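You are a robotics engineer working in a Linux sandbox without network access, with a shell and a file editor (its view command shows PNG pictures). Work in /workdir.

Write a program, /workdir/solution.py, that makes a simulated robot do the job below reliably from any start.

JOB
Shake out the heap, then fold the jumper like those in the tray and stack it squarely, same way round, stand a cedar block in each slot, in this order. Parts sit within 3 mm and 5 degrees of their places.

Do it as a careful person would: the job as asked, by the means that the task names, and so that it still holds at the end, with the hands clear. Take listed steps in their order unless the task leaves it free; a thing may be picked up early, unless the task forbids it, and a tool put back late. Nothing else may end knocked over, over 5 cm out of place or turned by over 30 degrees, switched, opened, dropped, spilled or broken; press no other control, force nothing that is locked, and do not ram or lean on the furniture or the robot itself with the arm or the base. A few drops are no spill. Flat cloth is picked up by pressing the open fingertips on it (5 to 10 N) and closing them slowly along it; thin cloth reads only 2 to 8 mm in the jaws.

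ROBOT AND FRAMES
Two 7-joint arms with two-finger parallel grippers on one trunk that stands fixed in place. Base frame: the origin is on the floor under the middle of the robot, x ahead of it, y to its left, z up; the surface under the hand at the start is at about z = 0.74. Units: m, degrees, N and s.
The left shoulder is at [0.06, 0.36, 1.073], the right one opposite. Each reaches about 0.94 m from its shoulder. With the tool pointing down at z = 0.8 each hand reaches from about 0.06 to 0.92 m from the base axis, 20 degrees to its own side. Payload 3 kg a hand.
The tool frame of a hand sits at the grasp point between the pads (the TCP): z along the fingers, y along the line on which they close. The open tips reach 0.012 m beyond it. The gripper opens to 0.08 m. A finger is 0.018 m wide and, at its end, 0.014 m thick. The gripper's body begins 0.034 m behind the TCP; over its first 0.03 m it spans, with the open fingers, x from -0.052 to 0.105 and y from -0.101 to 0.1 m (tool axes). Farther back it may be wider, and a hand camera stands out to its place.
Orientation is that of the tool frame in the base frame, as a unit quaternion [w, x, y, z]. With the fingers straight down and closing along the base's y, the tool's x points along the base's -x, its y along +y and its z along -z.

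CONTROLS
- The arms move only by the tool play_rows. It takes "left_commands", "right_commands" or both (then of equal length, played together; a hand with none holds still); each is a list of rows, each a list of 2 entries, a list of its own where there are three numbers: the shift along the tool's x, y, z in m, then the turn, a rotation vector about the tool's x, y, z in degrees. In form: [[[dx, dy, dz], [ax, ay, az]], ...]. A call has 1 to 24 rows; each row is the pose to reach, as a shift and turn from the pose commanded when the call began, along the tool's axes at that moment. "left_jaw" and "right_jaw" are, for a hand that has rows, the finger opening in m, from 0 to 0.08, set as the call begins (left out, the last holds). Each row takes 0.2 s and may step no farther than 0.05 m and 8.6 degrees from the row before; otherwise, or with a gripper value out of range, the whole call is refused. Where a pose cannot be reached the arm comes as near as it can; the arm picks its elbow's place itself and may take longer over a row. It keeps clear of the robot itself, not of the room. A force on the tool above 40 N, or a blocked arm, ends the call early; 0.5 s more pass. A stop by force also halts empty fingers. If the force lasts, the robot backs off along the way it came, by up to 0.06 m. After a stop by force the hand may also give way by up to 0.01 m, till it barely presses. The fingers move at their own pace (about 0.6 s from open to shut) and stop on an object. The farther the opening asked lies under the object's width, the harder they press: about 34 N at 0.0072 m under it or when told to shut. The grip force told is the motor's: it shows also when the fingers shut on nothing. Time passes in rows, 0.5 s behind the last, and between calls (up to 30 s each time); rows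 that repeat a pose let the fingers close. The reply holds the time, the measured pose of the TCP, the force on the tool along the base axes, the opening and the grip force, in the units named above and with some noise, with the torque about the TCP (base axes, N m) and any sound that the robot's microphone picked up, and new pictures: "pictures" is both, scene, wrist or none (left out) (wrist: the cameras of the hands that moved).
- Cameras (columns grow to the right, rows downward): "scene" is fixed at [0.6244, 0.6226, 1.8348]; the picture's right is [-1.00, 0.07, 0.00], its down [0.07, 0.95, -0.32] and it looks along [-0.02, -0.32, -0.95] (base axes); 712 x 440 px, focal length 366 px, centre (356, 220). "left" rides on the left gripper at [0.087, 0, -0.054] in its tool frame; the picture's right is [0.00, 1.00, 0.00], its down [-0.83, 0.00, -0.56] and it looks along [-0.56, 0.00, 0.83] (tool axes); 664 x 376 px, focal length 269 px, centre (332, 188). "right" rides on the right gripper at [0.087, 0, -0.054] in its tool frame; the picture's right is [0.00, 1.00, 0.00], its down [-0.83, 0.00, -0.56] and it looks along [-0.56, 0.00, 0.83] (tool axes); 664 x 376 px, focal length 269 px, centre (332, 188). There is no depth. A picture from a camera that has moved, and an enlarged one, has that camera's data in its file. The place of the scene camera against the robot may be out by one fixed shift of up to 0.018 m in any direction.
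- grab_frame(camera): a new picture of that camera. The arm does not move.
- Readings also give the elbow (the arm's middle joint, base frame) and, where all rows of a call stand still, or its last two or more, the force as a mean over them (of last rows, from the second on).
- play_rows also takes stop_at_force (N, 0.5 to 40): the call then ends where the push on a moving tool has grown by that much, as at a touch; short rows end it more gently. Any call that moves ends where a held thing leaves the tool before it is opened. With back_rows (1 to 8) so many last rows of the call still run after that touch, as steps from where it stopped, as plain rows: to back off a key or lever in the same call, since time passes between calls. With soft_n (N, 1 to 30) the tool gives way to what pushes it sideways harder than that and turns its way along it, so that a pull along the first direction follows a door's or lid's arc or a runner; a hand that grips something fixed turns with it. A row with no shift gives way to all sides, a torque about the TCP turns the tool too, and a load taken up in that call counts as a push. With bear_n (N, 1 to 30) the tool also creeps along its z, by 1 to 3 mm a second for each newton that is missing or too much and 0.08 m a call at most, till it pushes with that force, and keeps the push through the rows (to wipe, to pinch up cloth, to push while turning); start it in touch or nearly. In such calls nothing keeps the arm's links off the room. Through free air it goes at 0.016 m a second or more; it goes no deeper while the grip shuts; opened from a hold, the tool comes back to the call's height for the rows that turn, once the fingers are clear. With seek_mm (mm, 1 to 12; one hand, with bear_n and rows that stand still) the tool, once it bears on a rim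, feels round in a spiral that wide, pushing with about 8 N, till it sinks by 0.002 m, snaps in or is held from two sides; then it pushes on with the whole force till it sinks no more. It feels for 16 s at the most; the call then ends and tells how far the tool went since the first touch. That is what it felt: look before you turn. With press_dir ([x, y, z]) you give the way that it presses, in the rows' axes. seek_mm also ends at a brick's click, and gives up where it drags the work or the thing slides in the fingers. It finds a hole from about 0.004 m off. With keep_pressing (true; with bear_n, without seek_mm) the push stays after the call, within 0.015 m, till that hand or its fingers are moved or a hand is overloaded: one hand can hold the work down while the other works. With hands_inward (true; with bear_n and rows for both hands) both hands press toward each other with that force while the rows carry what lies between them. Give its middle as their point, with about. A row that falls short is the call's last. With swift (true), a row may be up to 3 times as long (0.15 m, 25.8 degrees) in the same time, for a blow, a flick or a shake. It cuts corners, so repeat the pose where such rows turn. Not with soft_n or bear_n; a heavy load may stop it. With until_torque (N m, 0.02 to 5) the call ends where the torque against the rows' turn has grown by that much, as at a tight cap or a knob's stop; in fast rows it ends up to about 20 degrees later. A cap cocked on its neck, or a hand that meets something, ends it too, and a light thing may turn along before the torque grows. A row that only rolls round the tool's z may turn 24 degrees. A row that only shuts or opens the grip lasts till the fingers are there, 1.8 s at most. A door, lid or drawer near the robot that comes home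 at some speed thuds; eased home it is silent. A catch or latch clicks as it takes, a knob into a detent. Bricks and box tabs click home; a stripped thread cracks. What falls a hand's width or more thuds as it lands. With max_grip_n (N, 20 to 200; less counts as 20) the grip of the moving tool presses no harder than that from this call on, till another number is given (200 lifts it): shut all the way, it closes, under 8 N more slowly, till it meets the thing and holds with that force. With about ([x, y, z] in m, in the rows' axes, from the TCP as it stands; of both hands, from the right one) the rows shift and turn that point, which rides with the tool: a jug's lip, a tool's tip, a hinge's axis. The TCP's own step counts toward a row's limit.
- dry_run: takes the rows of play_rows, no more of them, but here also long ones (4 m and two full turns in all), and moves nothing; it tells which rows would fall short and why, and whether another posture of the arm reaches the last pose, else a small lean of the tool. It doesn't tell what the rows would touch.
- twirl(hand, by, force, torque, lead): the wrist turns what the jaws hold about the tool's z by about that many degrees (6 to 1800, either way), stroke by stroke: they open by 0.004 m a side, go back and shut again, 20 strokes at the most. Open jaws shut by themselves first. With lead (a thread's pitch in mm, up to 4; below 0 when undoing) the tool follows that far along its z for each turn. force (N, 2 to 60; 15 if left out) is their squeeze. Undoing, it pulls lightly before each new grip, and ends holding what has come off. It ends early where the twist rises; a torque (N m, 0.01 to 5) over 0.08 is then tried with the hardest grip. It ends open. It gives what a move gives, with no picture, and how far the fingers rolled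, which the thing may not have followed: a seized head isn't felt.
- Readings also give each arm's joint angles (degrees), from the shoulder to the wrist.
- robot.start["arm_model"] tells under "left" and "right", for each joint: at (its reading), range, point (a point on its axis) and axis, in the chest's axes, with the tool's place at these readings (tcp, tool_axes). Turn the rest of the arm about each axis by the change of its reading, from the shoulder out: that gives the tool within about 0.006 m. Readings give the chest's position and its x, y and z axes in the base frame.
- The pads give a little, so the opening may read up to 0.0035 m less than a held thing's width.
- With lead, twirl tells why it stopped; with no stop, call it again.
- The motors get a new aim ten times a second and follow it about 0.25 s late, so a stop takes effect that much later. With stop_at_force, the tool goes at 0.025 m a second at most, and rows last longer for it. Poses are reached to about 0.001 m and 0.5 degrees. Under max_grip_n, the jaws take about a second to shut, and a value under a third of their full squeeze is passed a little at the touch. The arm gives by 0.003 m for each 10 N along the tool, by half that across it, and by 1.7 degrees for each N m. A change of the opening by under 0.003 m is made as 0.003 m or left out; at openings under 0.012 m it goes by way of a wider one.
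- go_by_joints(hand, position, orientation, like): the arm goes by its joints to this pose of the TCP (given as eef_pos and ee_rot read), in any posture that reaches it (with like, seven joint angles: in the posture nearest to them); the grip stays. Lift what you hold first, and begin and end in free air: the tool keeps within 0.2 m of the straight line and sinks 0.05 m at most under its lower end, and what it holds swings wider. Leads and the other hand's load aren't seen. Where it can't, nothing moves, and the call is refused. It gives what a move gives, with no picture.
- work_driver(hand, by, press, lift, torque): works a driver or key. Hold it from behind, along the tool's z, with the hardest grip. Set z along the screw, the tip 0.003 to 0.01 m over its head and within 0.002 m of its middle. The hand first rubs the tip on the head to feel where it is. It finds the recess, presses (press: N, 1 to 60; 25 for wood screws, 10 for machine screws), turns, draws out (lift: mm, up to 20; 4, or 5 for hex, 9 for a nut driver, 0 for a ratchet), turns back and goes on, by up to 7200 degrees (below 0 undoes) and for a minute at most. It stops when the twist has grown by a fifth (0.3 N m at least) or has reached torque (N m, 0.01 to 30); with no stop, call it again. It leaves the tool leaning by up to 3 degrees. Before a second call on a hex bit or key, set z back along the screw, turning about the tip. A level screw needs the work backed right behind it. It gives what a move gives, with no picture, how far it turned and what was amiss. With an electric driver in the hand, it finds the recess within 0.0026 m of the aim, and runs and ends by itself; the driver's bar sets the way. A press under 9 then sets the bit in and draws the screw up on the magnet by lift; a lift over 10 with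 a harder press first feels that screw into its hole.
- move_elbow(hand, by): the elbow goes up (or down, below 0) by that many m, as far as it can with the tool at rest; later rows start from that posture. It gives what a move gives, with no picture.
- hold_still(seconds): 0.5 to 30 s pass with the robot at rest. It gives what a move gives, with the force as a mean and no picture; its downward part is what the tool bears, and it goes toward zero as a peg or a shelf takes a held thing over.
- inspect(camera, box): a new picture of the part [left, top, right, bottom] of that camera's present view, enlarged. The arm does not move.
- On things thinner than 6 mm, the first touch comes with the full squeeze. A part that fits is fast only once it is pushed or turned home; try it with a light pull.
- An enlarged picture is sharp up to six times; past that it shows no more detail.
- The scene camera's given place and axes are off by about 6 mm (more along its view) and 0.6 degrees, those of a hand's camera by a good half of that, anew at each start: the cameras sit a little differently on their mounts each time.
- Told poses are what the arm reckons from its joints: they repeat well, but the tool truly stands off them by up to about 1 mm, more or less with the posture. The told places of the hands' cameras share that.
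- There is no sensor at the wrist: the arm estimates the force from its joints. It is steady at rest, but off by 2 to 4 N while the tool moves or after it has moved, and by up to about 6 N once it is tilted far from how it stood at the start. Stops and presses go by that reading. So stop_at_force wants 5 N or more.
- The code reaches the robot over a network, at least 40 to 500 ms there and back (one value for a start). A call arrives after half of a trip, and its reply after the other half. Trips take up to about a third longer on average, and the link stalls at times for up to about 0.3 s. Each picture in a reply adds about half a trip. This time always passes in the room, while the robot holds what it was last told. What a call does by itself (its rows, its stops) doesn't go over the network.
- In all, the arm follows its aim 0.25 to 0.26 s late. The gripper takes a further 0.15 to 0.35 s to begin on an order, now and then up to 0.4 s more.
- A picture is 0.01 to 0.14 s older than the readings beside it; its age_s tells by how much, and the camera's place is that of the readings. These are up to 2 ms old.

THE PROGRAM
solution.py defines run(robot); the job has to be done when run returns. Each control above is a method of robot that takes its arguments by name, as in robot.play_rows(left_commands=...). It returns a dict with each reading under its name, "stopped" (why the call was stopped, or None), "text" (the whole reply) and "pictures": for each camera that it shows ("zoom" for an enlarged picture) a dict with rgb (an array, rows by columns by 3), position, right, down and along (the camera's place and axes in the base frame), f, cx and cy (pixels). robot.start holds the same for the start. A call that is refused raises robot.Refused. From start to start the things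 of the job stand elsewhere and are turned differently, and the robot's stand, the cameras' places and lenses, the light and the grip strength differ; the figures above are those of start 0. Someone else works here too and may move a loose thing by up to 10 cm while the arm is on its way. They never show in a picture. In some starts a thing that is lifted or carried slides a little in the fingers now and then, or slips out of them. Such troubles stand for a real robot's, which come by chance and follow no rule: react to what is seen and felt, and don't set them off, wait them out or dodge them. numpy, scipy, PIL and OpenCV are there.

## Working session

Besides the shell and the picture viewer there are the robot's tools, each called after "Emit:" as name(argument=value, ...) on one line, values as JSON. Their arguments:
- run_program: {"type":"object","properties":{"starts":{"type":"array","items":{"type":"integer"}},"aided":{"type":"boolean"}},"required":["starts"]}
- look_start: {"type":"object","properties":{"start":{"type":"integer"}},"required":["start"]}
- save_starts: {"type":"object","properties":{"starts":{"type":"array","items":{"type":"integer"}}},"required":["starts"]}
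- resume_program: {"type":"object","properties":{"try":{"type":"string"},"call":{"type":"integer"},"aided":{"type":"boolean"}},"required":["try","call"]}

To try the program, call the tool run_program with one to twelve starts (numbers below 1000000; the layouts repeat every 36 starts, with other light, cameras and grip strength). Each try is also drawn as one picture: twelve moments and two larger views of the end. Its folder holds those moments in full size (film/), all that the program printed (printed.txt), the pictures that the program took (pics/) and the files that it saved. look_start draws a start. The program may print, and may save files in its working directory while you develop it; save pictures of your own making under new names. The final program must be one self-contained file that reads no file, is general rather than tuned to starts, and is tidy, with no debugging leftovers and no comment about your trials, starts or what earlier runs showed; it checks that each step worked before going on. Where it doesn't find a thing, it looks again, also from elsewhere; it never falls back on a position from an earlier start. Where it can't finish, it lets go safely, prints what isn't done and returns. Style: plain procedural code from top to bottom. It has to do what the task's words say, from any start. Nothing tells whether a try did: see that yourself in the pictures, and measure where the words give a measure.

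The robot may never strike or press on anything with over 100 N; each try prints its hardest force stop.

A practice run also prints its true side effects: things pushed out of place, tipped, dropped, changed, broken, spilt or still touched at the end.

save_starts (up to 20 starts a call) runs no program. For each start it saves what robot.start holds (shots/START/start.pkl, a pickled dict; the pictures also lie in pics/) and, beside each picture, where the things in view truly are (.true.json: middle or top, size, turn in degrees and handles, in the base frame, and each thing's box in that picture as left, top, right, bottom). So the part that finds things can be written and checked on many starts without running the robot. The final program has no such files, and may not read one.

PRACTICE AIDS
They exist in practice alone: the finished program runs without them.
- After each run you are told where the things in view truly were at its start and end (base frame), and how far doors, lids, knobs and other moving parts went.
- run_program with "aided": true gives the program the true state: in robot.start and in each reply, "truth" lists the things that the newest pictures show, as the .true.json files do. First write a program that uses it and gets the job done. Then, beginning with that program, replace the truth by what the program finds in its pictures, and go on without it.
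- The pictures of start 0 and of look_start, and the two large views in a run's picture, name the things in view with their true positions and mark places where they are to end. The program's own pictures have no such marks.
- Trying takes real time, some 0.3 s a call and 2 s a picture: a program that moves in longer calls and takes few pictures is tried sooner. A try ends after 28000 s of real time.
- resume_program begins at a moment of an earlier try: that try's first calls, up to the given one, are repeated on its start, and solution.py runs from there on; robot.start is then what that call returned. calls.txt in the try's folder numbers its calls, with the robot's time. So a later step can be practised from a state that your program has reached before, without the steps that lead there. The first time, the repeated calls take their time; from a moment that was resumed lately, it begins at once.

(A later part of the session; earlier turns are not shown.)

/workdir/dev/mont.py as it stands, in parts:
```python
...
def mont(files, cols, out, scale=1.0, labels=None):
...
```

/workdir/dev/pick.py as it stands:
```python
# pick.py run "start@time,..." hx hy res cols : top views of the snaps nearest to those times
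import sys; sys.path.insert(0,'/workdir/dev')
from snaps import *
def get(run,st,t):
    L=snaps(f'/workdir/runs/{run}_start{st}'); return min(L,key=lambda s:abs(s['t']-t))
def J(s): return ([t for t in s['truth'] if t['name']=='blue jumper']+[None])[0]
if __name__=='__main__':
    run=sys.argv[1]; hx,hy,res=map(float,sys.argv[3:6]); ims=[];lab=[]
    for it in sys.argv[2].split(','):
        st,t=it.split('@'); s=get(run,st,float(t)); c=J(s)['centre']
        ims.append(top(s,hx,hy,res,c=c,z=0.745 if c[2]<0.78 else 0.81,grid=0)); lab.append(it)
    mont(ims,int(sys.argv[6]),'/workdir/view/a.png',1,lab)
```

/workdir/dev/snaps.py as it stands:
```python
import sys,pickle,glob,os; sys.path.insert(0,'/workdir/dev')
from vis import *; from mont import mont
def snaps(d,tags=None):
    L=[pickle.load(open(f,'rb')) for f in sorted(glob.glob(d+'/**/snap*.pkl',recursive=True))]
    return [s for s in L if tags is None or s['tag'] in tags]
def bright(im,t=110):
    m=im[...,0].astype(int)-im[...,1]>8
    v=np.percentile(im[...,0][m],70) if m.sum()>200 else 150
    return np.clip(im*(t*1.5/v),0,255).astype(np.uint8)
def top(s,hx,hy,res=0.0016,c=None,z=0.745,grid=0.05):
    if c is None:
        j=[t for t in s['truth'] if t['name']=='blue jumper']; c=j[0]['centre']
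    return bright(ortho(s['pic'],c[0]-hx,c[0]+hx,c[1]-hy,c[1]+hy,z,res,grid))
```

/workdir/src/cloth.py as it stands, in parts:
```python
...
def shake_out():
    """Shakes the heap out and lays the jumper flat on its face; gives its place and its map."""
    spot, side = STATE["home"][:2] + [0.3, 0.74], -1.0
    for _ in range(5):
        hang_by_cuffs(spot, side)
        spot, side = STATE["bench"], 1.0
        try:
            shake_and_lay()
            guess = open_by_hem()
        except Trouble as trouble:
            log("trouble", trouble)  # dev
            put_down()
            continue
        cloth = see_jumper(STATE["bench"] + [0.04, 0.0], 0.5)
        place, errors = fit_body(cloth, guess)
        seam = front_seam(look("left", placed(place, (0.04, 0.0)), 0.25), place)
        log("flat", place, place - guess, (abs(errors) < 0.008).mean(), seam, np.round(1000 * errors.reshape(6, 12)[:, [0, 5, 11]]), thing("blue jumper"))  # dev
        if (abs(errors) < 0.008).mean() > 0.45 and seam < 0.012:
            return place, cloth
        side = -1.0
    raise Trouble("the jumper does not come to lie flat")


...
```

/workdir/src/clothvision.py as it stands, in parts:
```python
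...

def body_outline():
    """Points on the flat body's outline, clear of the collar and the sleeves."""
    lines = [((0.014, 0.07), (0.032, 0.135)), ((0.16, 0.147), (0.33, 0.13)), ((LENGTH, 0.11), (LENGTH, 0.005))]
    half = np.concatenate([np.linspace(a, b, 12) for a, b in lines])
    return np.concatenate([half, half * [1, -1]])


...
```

View /workdir/view/a.png

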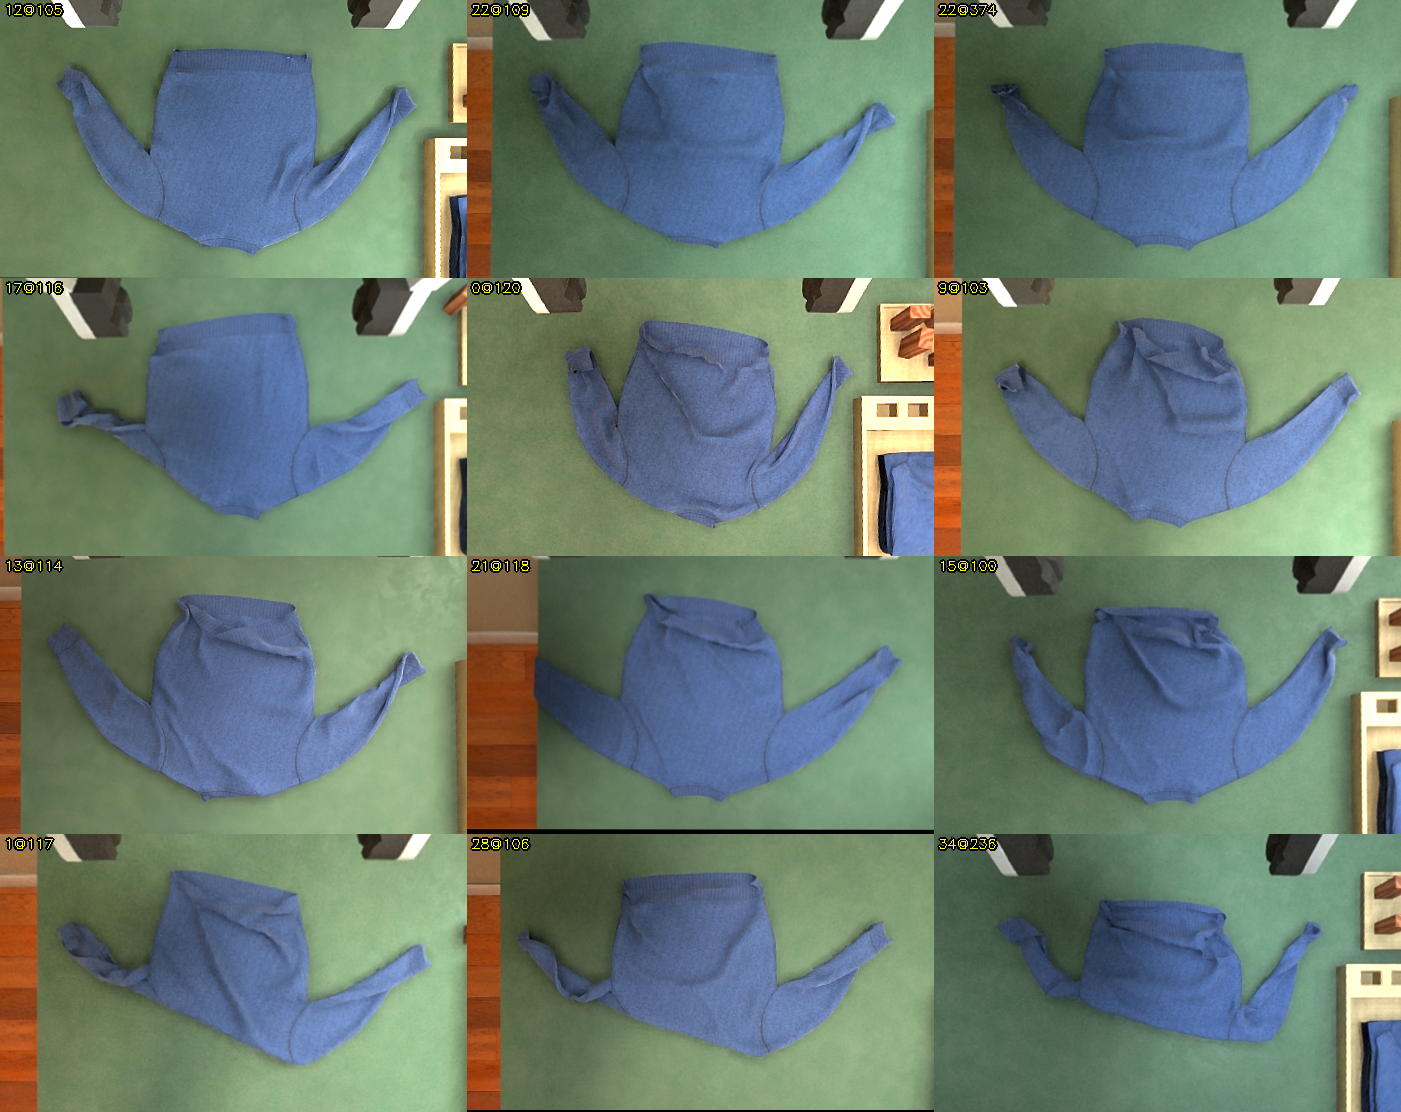

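```bash
cd /workdir && mkdir -p tmp && cat > dev/cv.py <<'E'
# offline access to the vision code
import sys; sys.path.insert(0,'/workdir/dev')
from pick import *
G={'log':lambda *a:None,'snap':lambda *a,**k:None}
for f in ('core','tray','survey','clothvision'): exec(open(f'/workdir/src/{f}.py').read(),G)
def cmap(s,c=None):
    G['STATE']['tray']=s['tray']; G['STATE']['home']=s['tray']
    return G['cloth_map'](s['pic'],np.array(J(s)['centre'][:2]) if c is None else c)
E
cat > tmp/t1.py <<'E'
import sys; sys.path.insert(0,'/workdir/dev')
from cv import *
im=np.zeros((900,1300,3),np.uint8)+255
cols=[(255,0,0),(0,160,0),(0,0,255),(0,160,200),(200,0,200),(100,100,100),(200,200,0)]
for it,col in zip('12@105,22@109,22@374,17@116,13@114,21@118,15@100'.split(','),cols):
    st,t=it.split('@'); s=get('011',st,float(t)); cl=cmap(s); P=cl[0][cl[1]]
    g=np.r_[P[:,0].min()+0.005,J(s)['centre'][1],0]
    pl,e=G['fit_body'](cl,g); print(it,np.round(pl,4),J(s)['centre'],J(s).get('size'))
    c=max(cv2.findContours(cl[1].astype(np.uint8),cv2.RETR_EXTERNAL,cv2.CHAIN_APPROX_NONE)[0],key=len)[:,0]
    Q=G['own'](pl,cl[0][c[:,1],c[:,0]])
    for sg in (1,-1):
        cv2.polylines(im,[np.stack([650+sg*Q[:,1]*2000,100+Q[:,0]*2000],1).astype(np.int32)],True,col,1)
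for u in np.arange(-0.04,0.4,0.02): cv2.line(im,(0,int(100+u*2000)),(1300,int(100+u*2000)),(220,220,220)); cv2.putText(im,'%.2f'%u,(0,int(100+u*2000)),0,0.4,(0,0,0))
for v in np.arange(-0.3,0.31,0.02): cv2.line(im,(int(650+v*2000),0),(int(650+v*2000),900),(220,220,220)); cv2.putText(im,'%.2f'%v,(int(640+v*2000),12),0,0.35,(0,0,0))
for u,v in G['body_outline'](): cv2.circle(im,(int(650+v*2000),int(100+u*2000)),3,(0,0,0),-1)
cv2.imwrite('/workdir/view/a.png',im)
E
python3 tmp/t1.py
```

```text
12@105 [ 0.3984  0.1625 -2.2942] [0.585, 0.16, 0.744] None
22@109 [ 0.4068  0.1904 -6.3494] [0.584, 0.171, 0.745] None
22@374 [ 0.3801  0.1738 -3.9168] [0.562, 0.163, 0.744] None
17@116 [0.4521 0.1595 8.0172] [0.616, 0.185, 0.745] None
13@114 [ 0.4511  0.1854 -5.2193] [0.628, 0.168, 0.744] None
21@118 [ 0.4108 -0.0775 -7.5802] [0.584, -0.099, 0.742] None
15@100 [ 0.4019  0.2038 -0.1562] [0.588, 0.198, 0.745] None
```

View /workdir/view/a.png

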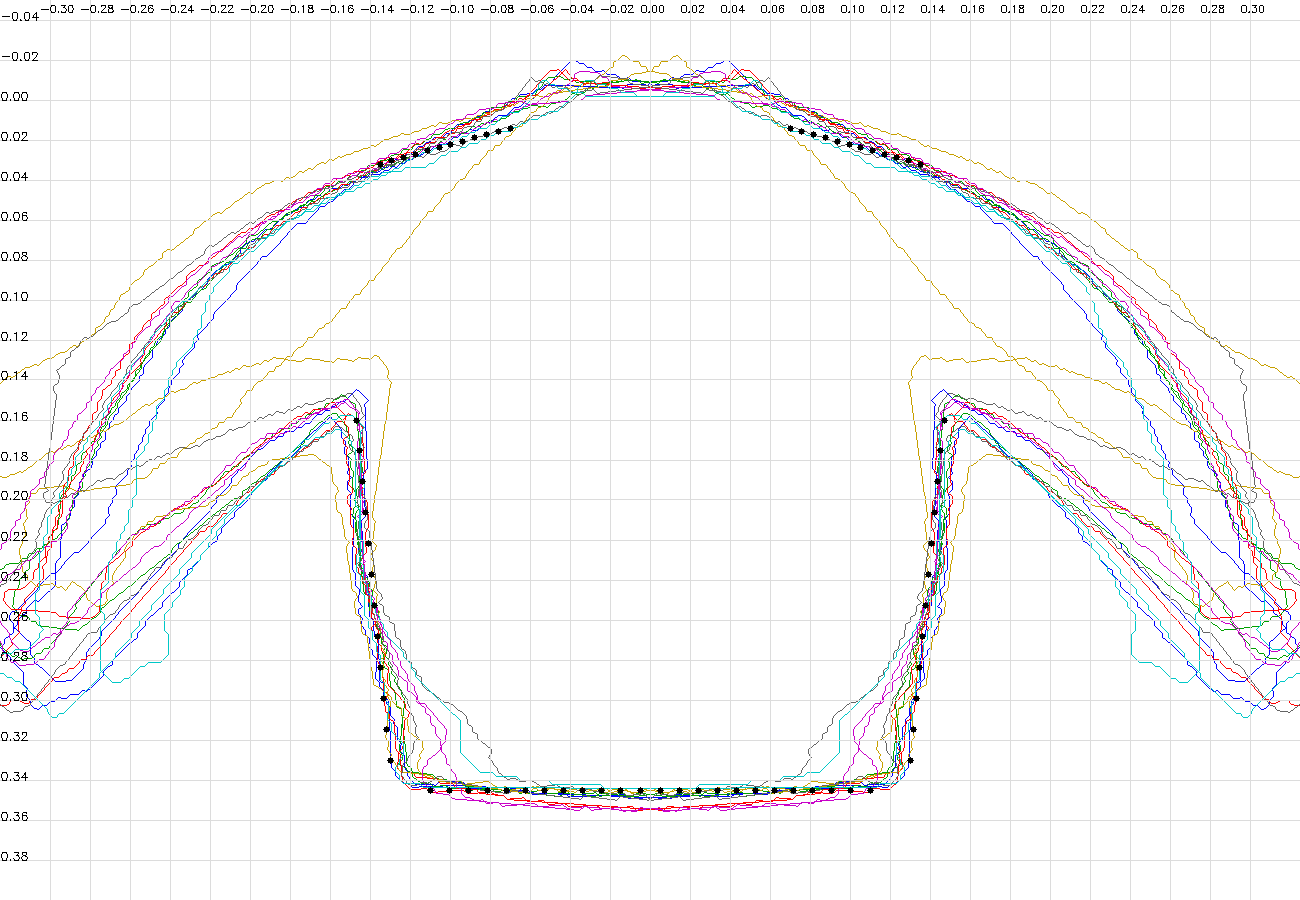

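```bash
cd /workdir && for s in 0 1 2 9 12 13 15 17 21 22 28 34; do echo "== $s"; grep -n "set_jaws<pinch<take_end\|set_jaws<pinch<hang_by" runs/011_start$s/trace.txt | awk '{print $2,$3,$0}' | sed -E 's/^([^ ]+ [^ ]+).*\| ([lr] \[[^]]*\]).* w([0-9.]+).*/\1 \2 \3/' | head -8; grep "far end" runs/011_start$s/log.txt | cut -c1-70; done; cat runs/011_start13/log.txt | cut -c1-260
```

```text
== 0
13 33.9 l [0.709, 0.622, 0.752, 66, 0, 0] 0.0042
21 60.6 r [0.493, 0.186, 0.755, -24, 0, 0] 0.0038
  49.1 far end [0.0307, -0.1555] [-0.3952, -0.9186] [{name: blue jumpe
== 1
13 27.1 l [0.812, 0.254, 0.752, 76, 0, 0] 0.0228
14 27.7 l [0.812, 0.254, 0.752, 76, 0, 0] 0.0440
24 45.6 l [0.815, 0.254, 0.751, 78, 0, 0] 0.0029
32 65.9 r [0.462, -0.04, 0.755, -16, 0, 0] 0.0024
  59.5 far end [-0.0594, -0.1713] [-0.2645, -0.9644] [{name: blue jump
== 2
12 25.6 l [0.771, 0.218, 0.752, -81, 0, 0] 0.0060
13 26.8 l [0.771, 0.218, 0.752, -81, 0, 0] 0.0031
21 47.7 r [0.422, -0.11, 0.755, -14, 0, 0] 0.0024
45 100.3 l [0.634, 0.412, 0.756, -56, 0, 0] 0.0027
53 121.4 r [0.475, -0.14, 0.755, -1, 0, 0] 0.0027
81 185.1 l [0.638, -0.235, 0.758, -14, 22, -6] 0.0036
88 208.4 r [0.508, -0.097, 0.754, 49, 0, 0] 0.0036
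  40.9 far end [-0.0998, -0.1909] [-0.2383, -0.9712] [{name: blue jump
 114.8 far end [-0.0454, -0.2199] [-0.023, -0.9997] [{name: blue jumpe
 197.6 far end [-0.0129, -0.1784] [0.7596, -0.6504] [{name: blue jumpe
== 9
12 31.7 l [0.71, 0.301, 0.752, 90, 0, 0] 0.0043
20 52.4 r [0.542, -0.022, 0.755, 12, 0, 0] 0.0026
  45.9 far end [0.0214, -0.1831] [0.2105, -0.9776] [{name: blue jumper
== 12
13 29.9 l [0.754, 0.356, 0.753, 77, 0, 0] 0.0295
14 32.0 l [0.755, 0.356, 0.753, 77, 0, 0] 0.0028
22 54.1 r [0.516, -0.012, 0.754, -26, 0, 0] 0.0031
  46.9 far end [-0.0051, -0.1725] [-0.4399, -0.8981] [{name: blue jump
== 13
12 30.7 l [0.765, 0.326, 0.752, 68, 0, 0] 0.0027
13 32.1 l [0.765, 0.326, 0.752, 68, 0, 0] 0.0027
21 59.1 r [0.531, -0.006, 0.755, -31, 0, 0] 0.0035
  47.2 far end [-0.0311, -0.167] [-0.5127, -0.8585] [{name: blue jumpe
== 15
12 26.6 l [0.801, 0.416, 0.752, -88, 0, 0] 0.0036
13 27.9 l [0.801, 0.416, 0.752, -88, 0, 0] 0.0028
21 49.1 r [0.446, -0.013, 0.755, -10, 0, 0] 0.0024
46 109.3 l [0.683, 0.465, 0.756, -75, 0, 0] 0.0038
54 130.1 r [0.524, -0.049, 0.755, -36, 0, 0] 0.0031
80 196.5 l [0.699, 0.469, 0.755, -63, 0, 0] 0.0043
88 218.1 r [0.509, 0.004, 0.756, 16, 0, 0] 0.0035
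  42.3 far end [-0.074, -0.1927] [-0.177, -0.9842] [{name: blue jumper
 123.5 far end [0.0039, -0.2296] [-0.5837, -0.812] [{name: blue jumper
 211.6 far end [-0.0121, -0.1761] [0.2722, -0.9623] [{name: blue jumpe
== 17
13 30.8 l [0.859, 0.331, 0.755, -56, 7, -11] 0.0040
21 52.9 r [0.457, 0.011, 0.754, -6, 0, 0] 0.0030
45 123.9 l [0.634, 0.488, 0.757, -15, 0, 0] 0.0030
53 146.3 r [0.487, -0.04, 0.755, -1, 0, 0] 0.0028
  45.5 far end [-0.0646, -0.1509] [-0.094, -0.9956] [{name: blue jumpe
 138.7 far end [-0.0338, -0.2007] [-0.0192, -0.9998] [{name: blue jump
== 21
12 32.7 l [0.709, -0.021, 0.753, -81, 0, 0] 0.0336
13 35.0 l [0.709, -0.022, 0.753, -81, 0, 0] 0.0026
21 57.9 r [0.428, -0.233, 0.756, -6, 0, 0] 0.0023
  49.9 far end [-0.0917, -0.1233] [-0.0953, -0.9954] [{name: blue jump
== 22
12 30.4 l [0.817, 0.254, 0.753, 69, 0, 0] 0.0027
13 31.9 l [0.817, 0.254, 0.753, 69, 0, 0] 0.0027
21 58.4 r [0.532, 0.036, 0.755, -39, 0, 1] 0.0027
45 117.9 l [0.691, 0.461, 0.758, -56, 0, 0] 0.0031
53 145.4 r [0.578, -0.058, 0.757, -10, 1, 0] 0.0032
77 205.9 l [0.654, 0.473, 0.759, -55, 0, 0] 0.0027
86 230.3 r [0.441, -0.044, 0.754, -9, 0, 0] 0.0026
300.6 set_jaws<pinch<take_end l [0.573, 0.405, 0.759, 15, 0, 0] 0.0024
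  46.5 far end [0.0102, -0.1256] [-0.6304, -0.7762] [{name: blue jumpe
 133.2 far end [0.0569, -0.2189] [-0.1809, -0.9835] [{name: blue jumpe
 221.0 far end [-0.0795, -0.205] [-0.1592, -0.9872] [{name: blue jumpe
 315.6 far end [0.0162, -0.2305] [0.1554, -0.9878] [{name: blue jumper
 398.8 far end [0.0021, -0.2418] [0.1074, -0.9942] [{name: blue jumper
== 28
12 29.9 l [0.703, 0.185, 0.752, -88, 0, 0] 0.0025
20 55.9 r [0.419, -0.161, 0.755, -16, 0, 0] 0.0031
  44.5 far end [-0.1027, -0.1912] [-0.2741, -0.9617] [{name: blue jump
== 34
13 32.1 l [0.795, 0.522, 0.752, 76, 0, 0] 0.0034
14 33.5 l [0.796, 0.522, 0.752, 76, 0, 0] 0.0034
22 57.0 r [0.506, 0.145, 0.755, -8, 0, 0] 0.0031
39 94.6 l [0.664, 0.556, 0.757, -41, 0, 0] 0.0038
47 121.8 r [0.48, 0.096, 0.755, 12, 0, 0] 0.0032
65 160.1 l [0.657, 0.567, 0.757, -33, 0, 0] 0.0032
73 182.6 r [0.482, 0.082, 0.755, 20, 0, 0] 0.0029
  49.9 far end [0.0247, -0.1371] [-0.1535, -0.9881] [{name: blue jumpe
 109.4 far end [-0.001, -0.1844] [0.2139, -0.9769] [{name: blue jumper
 175.1 far end [0.0011, -0.1984] [0.3443, -0.9389] [{name: blue jumper
  12.7 tray [0.5362, -0.3569, -0.0424] 320 [0.5319, -0.3611, 0.2146] [-0.0053, -0.0022, 0.0004, 0.0047, 0.003, -0.0035] 548
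  12.7 bench [0.5619, 0.16]
  32.1 pinch {left: [0.0003, 0.0001, -0.0004]} [0.0027]
  47.2 far end [-0.0311, -0.167] [-0.5127, -0.8585] [{name: blue jumper, centre: [0.5320, 0.3180, 0.8120], corners: [[0.4910, 0.5200, 1.0710], [0.5290, -0.0230, 0.7480], [0.5910, 0.0280, 0.7460], [0.5260, 0.5490, 1.0450]], top_z: 1.0940, own_corners: [[0.4910,
  59.1 pinch {right: [0.0001, 0.0014, 0.0028]} [0.0035]
  82.8 hem {left: [0.3759, 0.308], right: [0.3619, 0.062]} 0.2464 [{name: blue jumper, centre: [0.5480, 0.1720, 0.7460], corners: [[0.3690, 0.0620, 0.7420], [0.7020, -0.1610, 0.7470], [0.7640, 0.4680, 0.7450], [0.3840, 0.3100, 0.7420]], top_z: 0.7630, own_corn
  98.3 pinch {left: [0.0001, -0.0007, 0.0021], right: [0.0009, 0.002, 0.0029]} [0.0027, 0.0016]
 116.4 flat [0.449, 0.1879, -6.0623] [0.0052, 0.0071, -2.805] 0.5556 0.0000 [[-6.0, -2.0, 3.0], [0.0, -6.0, 15.0], [-3.0, -11.0, -13.0], [-11.0, -8.0, 1.0], [-1.0, -4.0, 27.0], [15.0, -12.0, -14.0]] [{name: blue jumper, centre: [0.6280, 0.1680, 0.7440], corner
 124.2 pinch {left: [0.0013, 0.0002, 0.0022]} [0.0019]
 131.9 cuff [0.1815, 0.2537] [0.4783, 0.8782] [{name: blue jumper, centre: [0.6190, 0.1470, 0.7450], corners: [[0.4450, 0.2240, 0.7410], [0.6720, -0.1770, 0.7460], [0.8140, 0.2300, 0.7430], [0.6470, 0.4390, 0.7420]], top_z: 0.7680, own_corners: [[0.6820, 0.423
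 145.1 pinch {left: [0.002, -0.0002, 0.0019]} [0.0035]
 160.6 pinch {left: [0.002, -0.0019, 0.0022]} [0.0019]
 168.3 cuff [0.1814, -0.2621] [0.2345, -0.9721] [{name: blue jumper, centre: [0.6190, 0.1370, 0.7480], corners: [[0.4670, 0.2450, 0.7440], [0.5810, -0.1000, 0.7460], [0.7850, 0.0570, 0.7460], [0.8080, 0.2460, 0.7520]], top_z: 0.7780, own_corners: [[0.7600, 0.1
 176.3 pinch {left: [0.0022, 0.0001, 0.0029]} [0.0022]
 185.1 tuck 0.1228 -1.0000 0.2700 [[0.6234, 0.1501, -2.0902], [0.3626, 0.2135]] [{name: blue jumper, centre: [0.6350, 0.1610, 0.7490], corners: [[0.4540, 0.1010, 0.7500], [0.7850, 0.0530, 0.7450], [0.8070, 0.2440, 0.7570], [0.4680, 0.2460, 0.7440]], top_z: 0.7
 192.9 pinch {left: [0.001, 0.0008, 0.0031]} [0.0022]
 204.2 tuck 0.1079 -1.0000 0.1700 [[0.6232, 0.1587, -2.7006], [0.3621, 0.1937]] [{name: blue jumper, centre: [0.6350, 0.1600, 0.7490], corners: [[0.4540, 0.1010, 0.7500], [0.7950, 0.0710, 0.7460], [0.8070, 0.2400, 0.7570], [0.4700, 0.2460, 0.7440]], top_z: 0.7
 212.0 pinch {left: [0.0013, 0.0012, 0.0073]} [0.0]
 216.3 attempt fold_flap no cloth is between the pads
 218.8 tuck 0.1169 -1.0000 0.1900 [[0.6237, 0.148, -0.8681], [0.3588, 0.1935]] [{name: blue jumper, centre: [0.6340, 0.1490, 0.7490], corners: [[0.4710, 0.2320, 0.7440], [0.4550, 0.0870, 0.7500], [0.7980, 0.0670, 0.7480], [0.8010, 0.2370, 0.7560]], top_z: 0.77
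 226.5 pinch {left: [0.0018, 0.0002, 0.0063]} [0.0]
 230.6 attempt fold_flap no cloth is between the pads
 233.1 tuck 0.1243 -1.0000 0.0700 [[0.6219, 0.1401, -0.6095], [0.3606, 0.1944]] [{name: blue jumper, centre: [0.6350, 0.1420, 0.7490], corners: [[0.4730, 0.2260, 0.7440], [0.4560, 0.0790, 0.7500], [0.7980, 0.0600, 0.7480], [0.8000, 0.2310, 0.7560]], top_z: 0.7
 241.5 pinch {left: [0.0009, -0.0004, 0.0035]} [0.0019]
 248.7 tuck 0.1238 -1.0000 0.2100 [[0.621, 0.1384, -0.0], [0.358, 0.192]] [{name: blue jumper, centre: [0.6310, 0.1420, 0.7500], corners: [[0.4630, 0.2130, 0.7440], [0.4490, 0.0830, 0.7420], [0.7950, 0.0570, 0.7480], [0.8000, 0.2280, 0.7570]], top_z: 0.7780, o
 256.6 pinch {left: [0.0008, 0.0015, 0.0048]} [0.0]
 260.6 attempt fold_flap no cloth is between the pads
 263.2 tuck 0.1330 -1.0000 0.1900 [[0.621, 0.1308, -0.4407], [0.3539, 0.1924]] [{name: blue jumper, centre: [0.6310, 0.1340, 0.7490], corners: [[0.4360, 0.0830, 0.7410], [0.7940, 0.0480, 0.7480], [0.7970, 0.2200, 0.7560], [0.4650, 0.2130, 0.7440]], top_z: 0.77
 271.4 pinch {left: [0.0018, 0.0005, 0.005]} [0.0]
 275.2 attempt fold_flap no cloth is between the pads
 294.4 pinch {left: [0.0008, -0.0038, 0.0039], right: [0.0007, 0.0047, 0.0016]} [0.0019, 0.0035]
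 315.5 check tray [0.5319, -0.3611, 0.1889] 320 [0.5059, -0.3591, 0.0]
 315.5 pile [0.5059, -0.3591, 0.0] [{name: folded jumper, centre: [0.5060, -0.3580, 0.7860], size: [0.1840, 0.1830, 0.0260], yaw: -89.0000, tilt: 0, foot_top_z: [0.7740, 0.7990]}, {name: folded jumper, centre: [0.5030, -0.3590, 0.7610], size: [0.1840, 0.1830, 
 315.5 box [0.7066, 0.1204, -0.0] [0.168, 0.202]
 329.2 pinch {left: [0.0014, -0.004, 0.011], right: [0.0011, 0.0039, 0.0092]} [0.0076, 0.0054]
 341.9 put None l:[0.4307, -0.2867, 0.8259] F[3.1, -0.4, 5.0] w0.0073 r:[0.4305, -0.4344, 0.8244] F[1.8, 0.7, 3.0] w0.0054
 356.3 end [{name: blue jumper, centre: [0.5010, -0.3560, 0.8130], corners: [[0.4210, -0.2600, 0.8190], [0.4290, -0.4510, 0.8080], [0.5800, -0.4590, 0.8050], [0.5810, -0.2620, 0.8020]], top_z: 0.8380, own_corners: [[0.5870, -0.3480, 0.8050], [0.6080, -0.3870, 
```

```bash
cd /workdir && cat > tmp/t2.py <<'E'
import sys; sys.path.insert(0,'/workdir/dev')
from cv import *
ims=[];lab=[]
for st in '0 1 2 9 12 13 15 17 21 22 28 34'.split():
    L=snaps(f'/workdir/runs/011_start{st}')
    k=[i for i,s in enumerate(L) if s['tag']=='drape'][0]
    s=L[k-1]; cl=cmap(s); end,way=G['cloth_tip'](cl,np.array([0,-1.0]))
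    print(st,np.round(end,3),round(G['bearing'](way)))
    ims.append(top(s,0.15,0.15,0.0014,c=J(s)['centre'],grid=0)); lab.append(st)
    s=[x for x in L[k:] if x['tag']=='see_jumper'][0]
    ims.append(top(s,0.15+0.0,0.34,0.0014*1.0,c=J(s)['centre'],grid=0)); lab.append(st)
rows=[np.concatenate([ims[2*i],ims[2*i+1]],1) for i in range(12)]
mont(rows,2,'/workdir/view/a.png',1,lab[::2])
E
python3 tmp/t2.py
```

```text
0 [0.708 0.624] -115
1 [0.814 0.255] -102
2 [0.771 0.218] -81
9 [0.711 0.299] -90
12 [0.754 0.356] -103
13 [0.765 0.326] -113
15 [0.8   0.417] -88
17 [0.857 0.331] -86
21 [ 0.708 -0.022] -81
22 [0.816 0.255] -111
28 [0.704 0.185] -88
34 [0.795 0.522] -103
```

View /workdir/view/a.png

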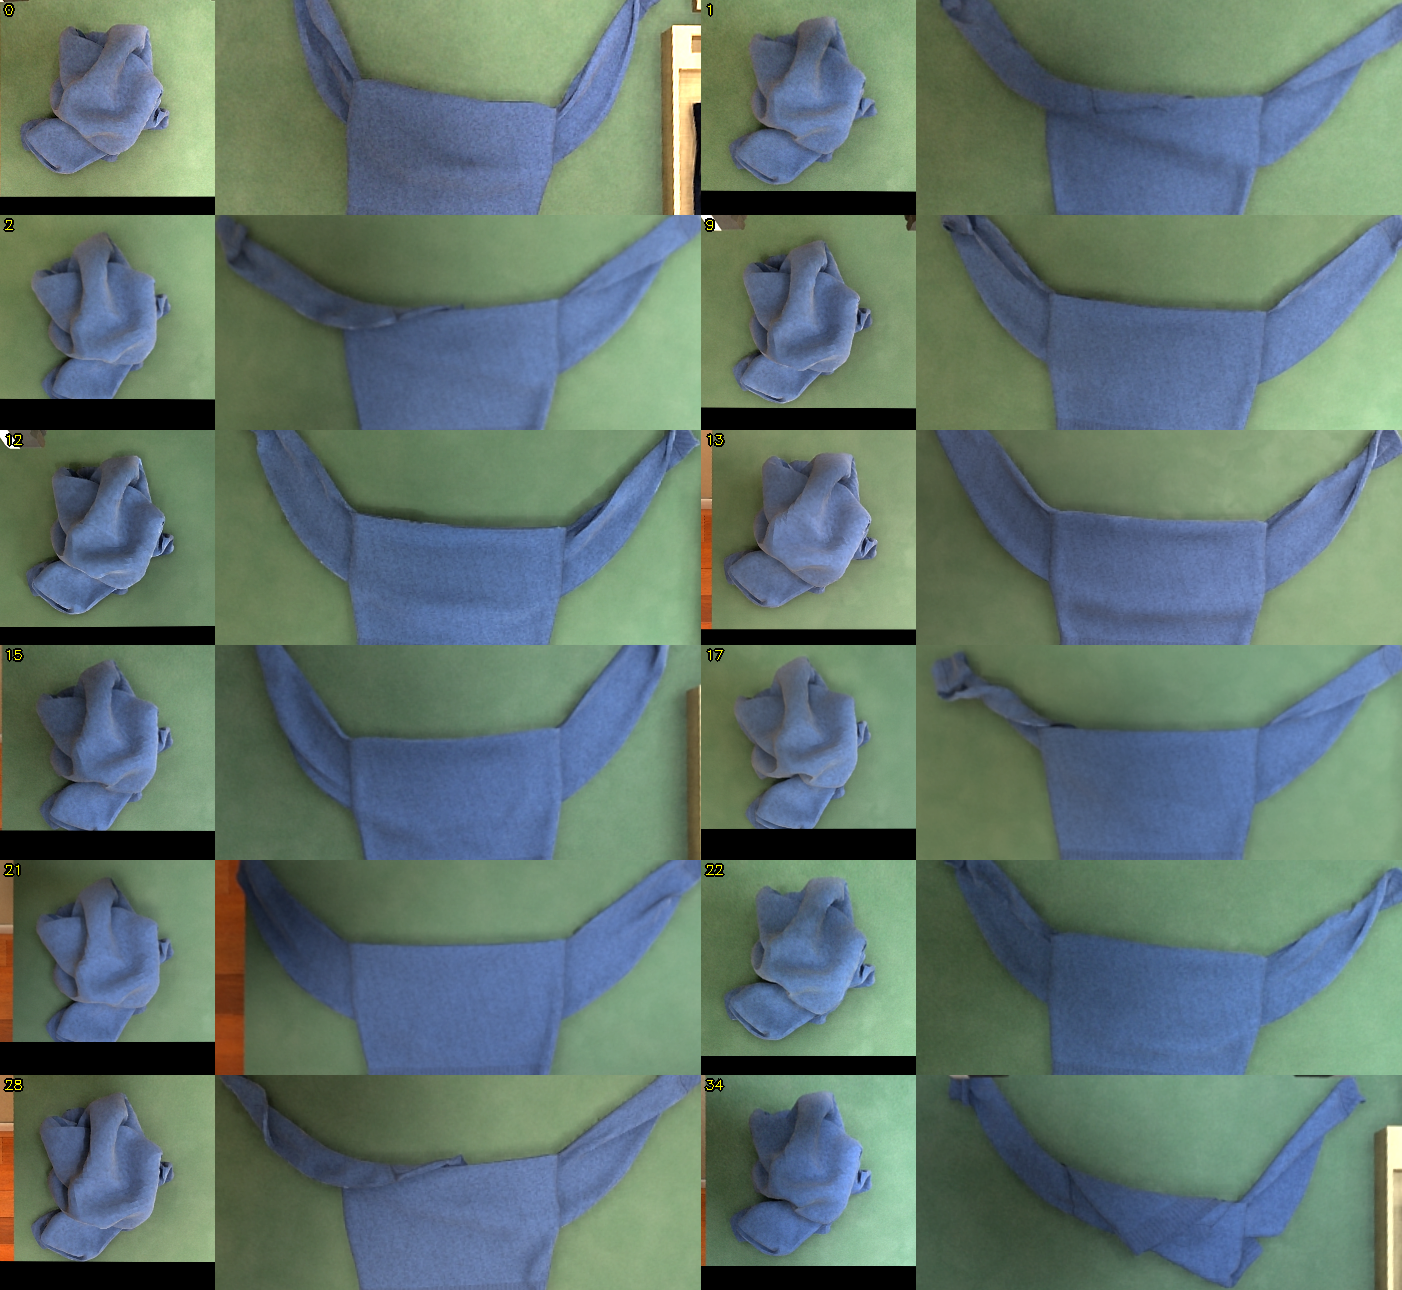

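```bash
cd /workdir && cat > tmp/t3.py <<'E'
import sys; sys.path.insert(0,'/workdir/dev')
from cv import *
ims=[];lab=[]
for st in '12 13 21 9 0'.split():
    L=snaps(f'/workdir/runs/011_start{st}')
    k=[i for i,s in enumerate(L) if s['tag']=='shake_out'][-1]
    S=[s for s in L[k+1:] if s['tag']=='see_jumper']
    S=S[:4]+S[-2:]
    for s in (S+[S[-1]]*6)[:6]:
        ims.append(top(s,0.21,0.175,0.0015,c=J(s)['centre'],grid=0)); lab.append('%s@%d'%(st,s['t']))
mont(ims,6,'/workdir/view/a.png',1,lab)
E
python3 tmp/t3.py
```

```text
(no output)
```

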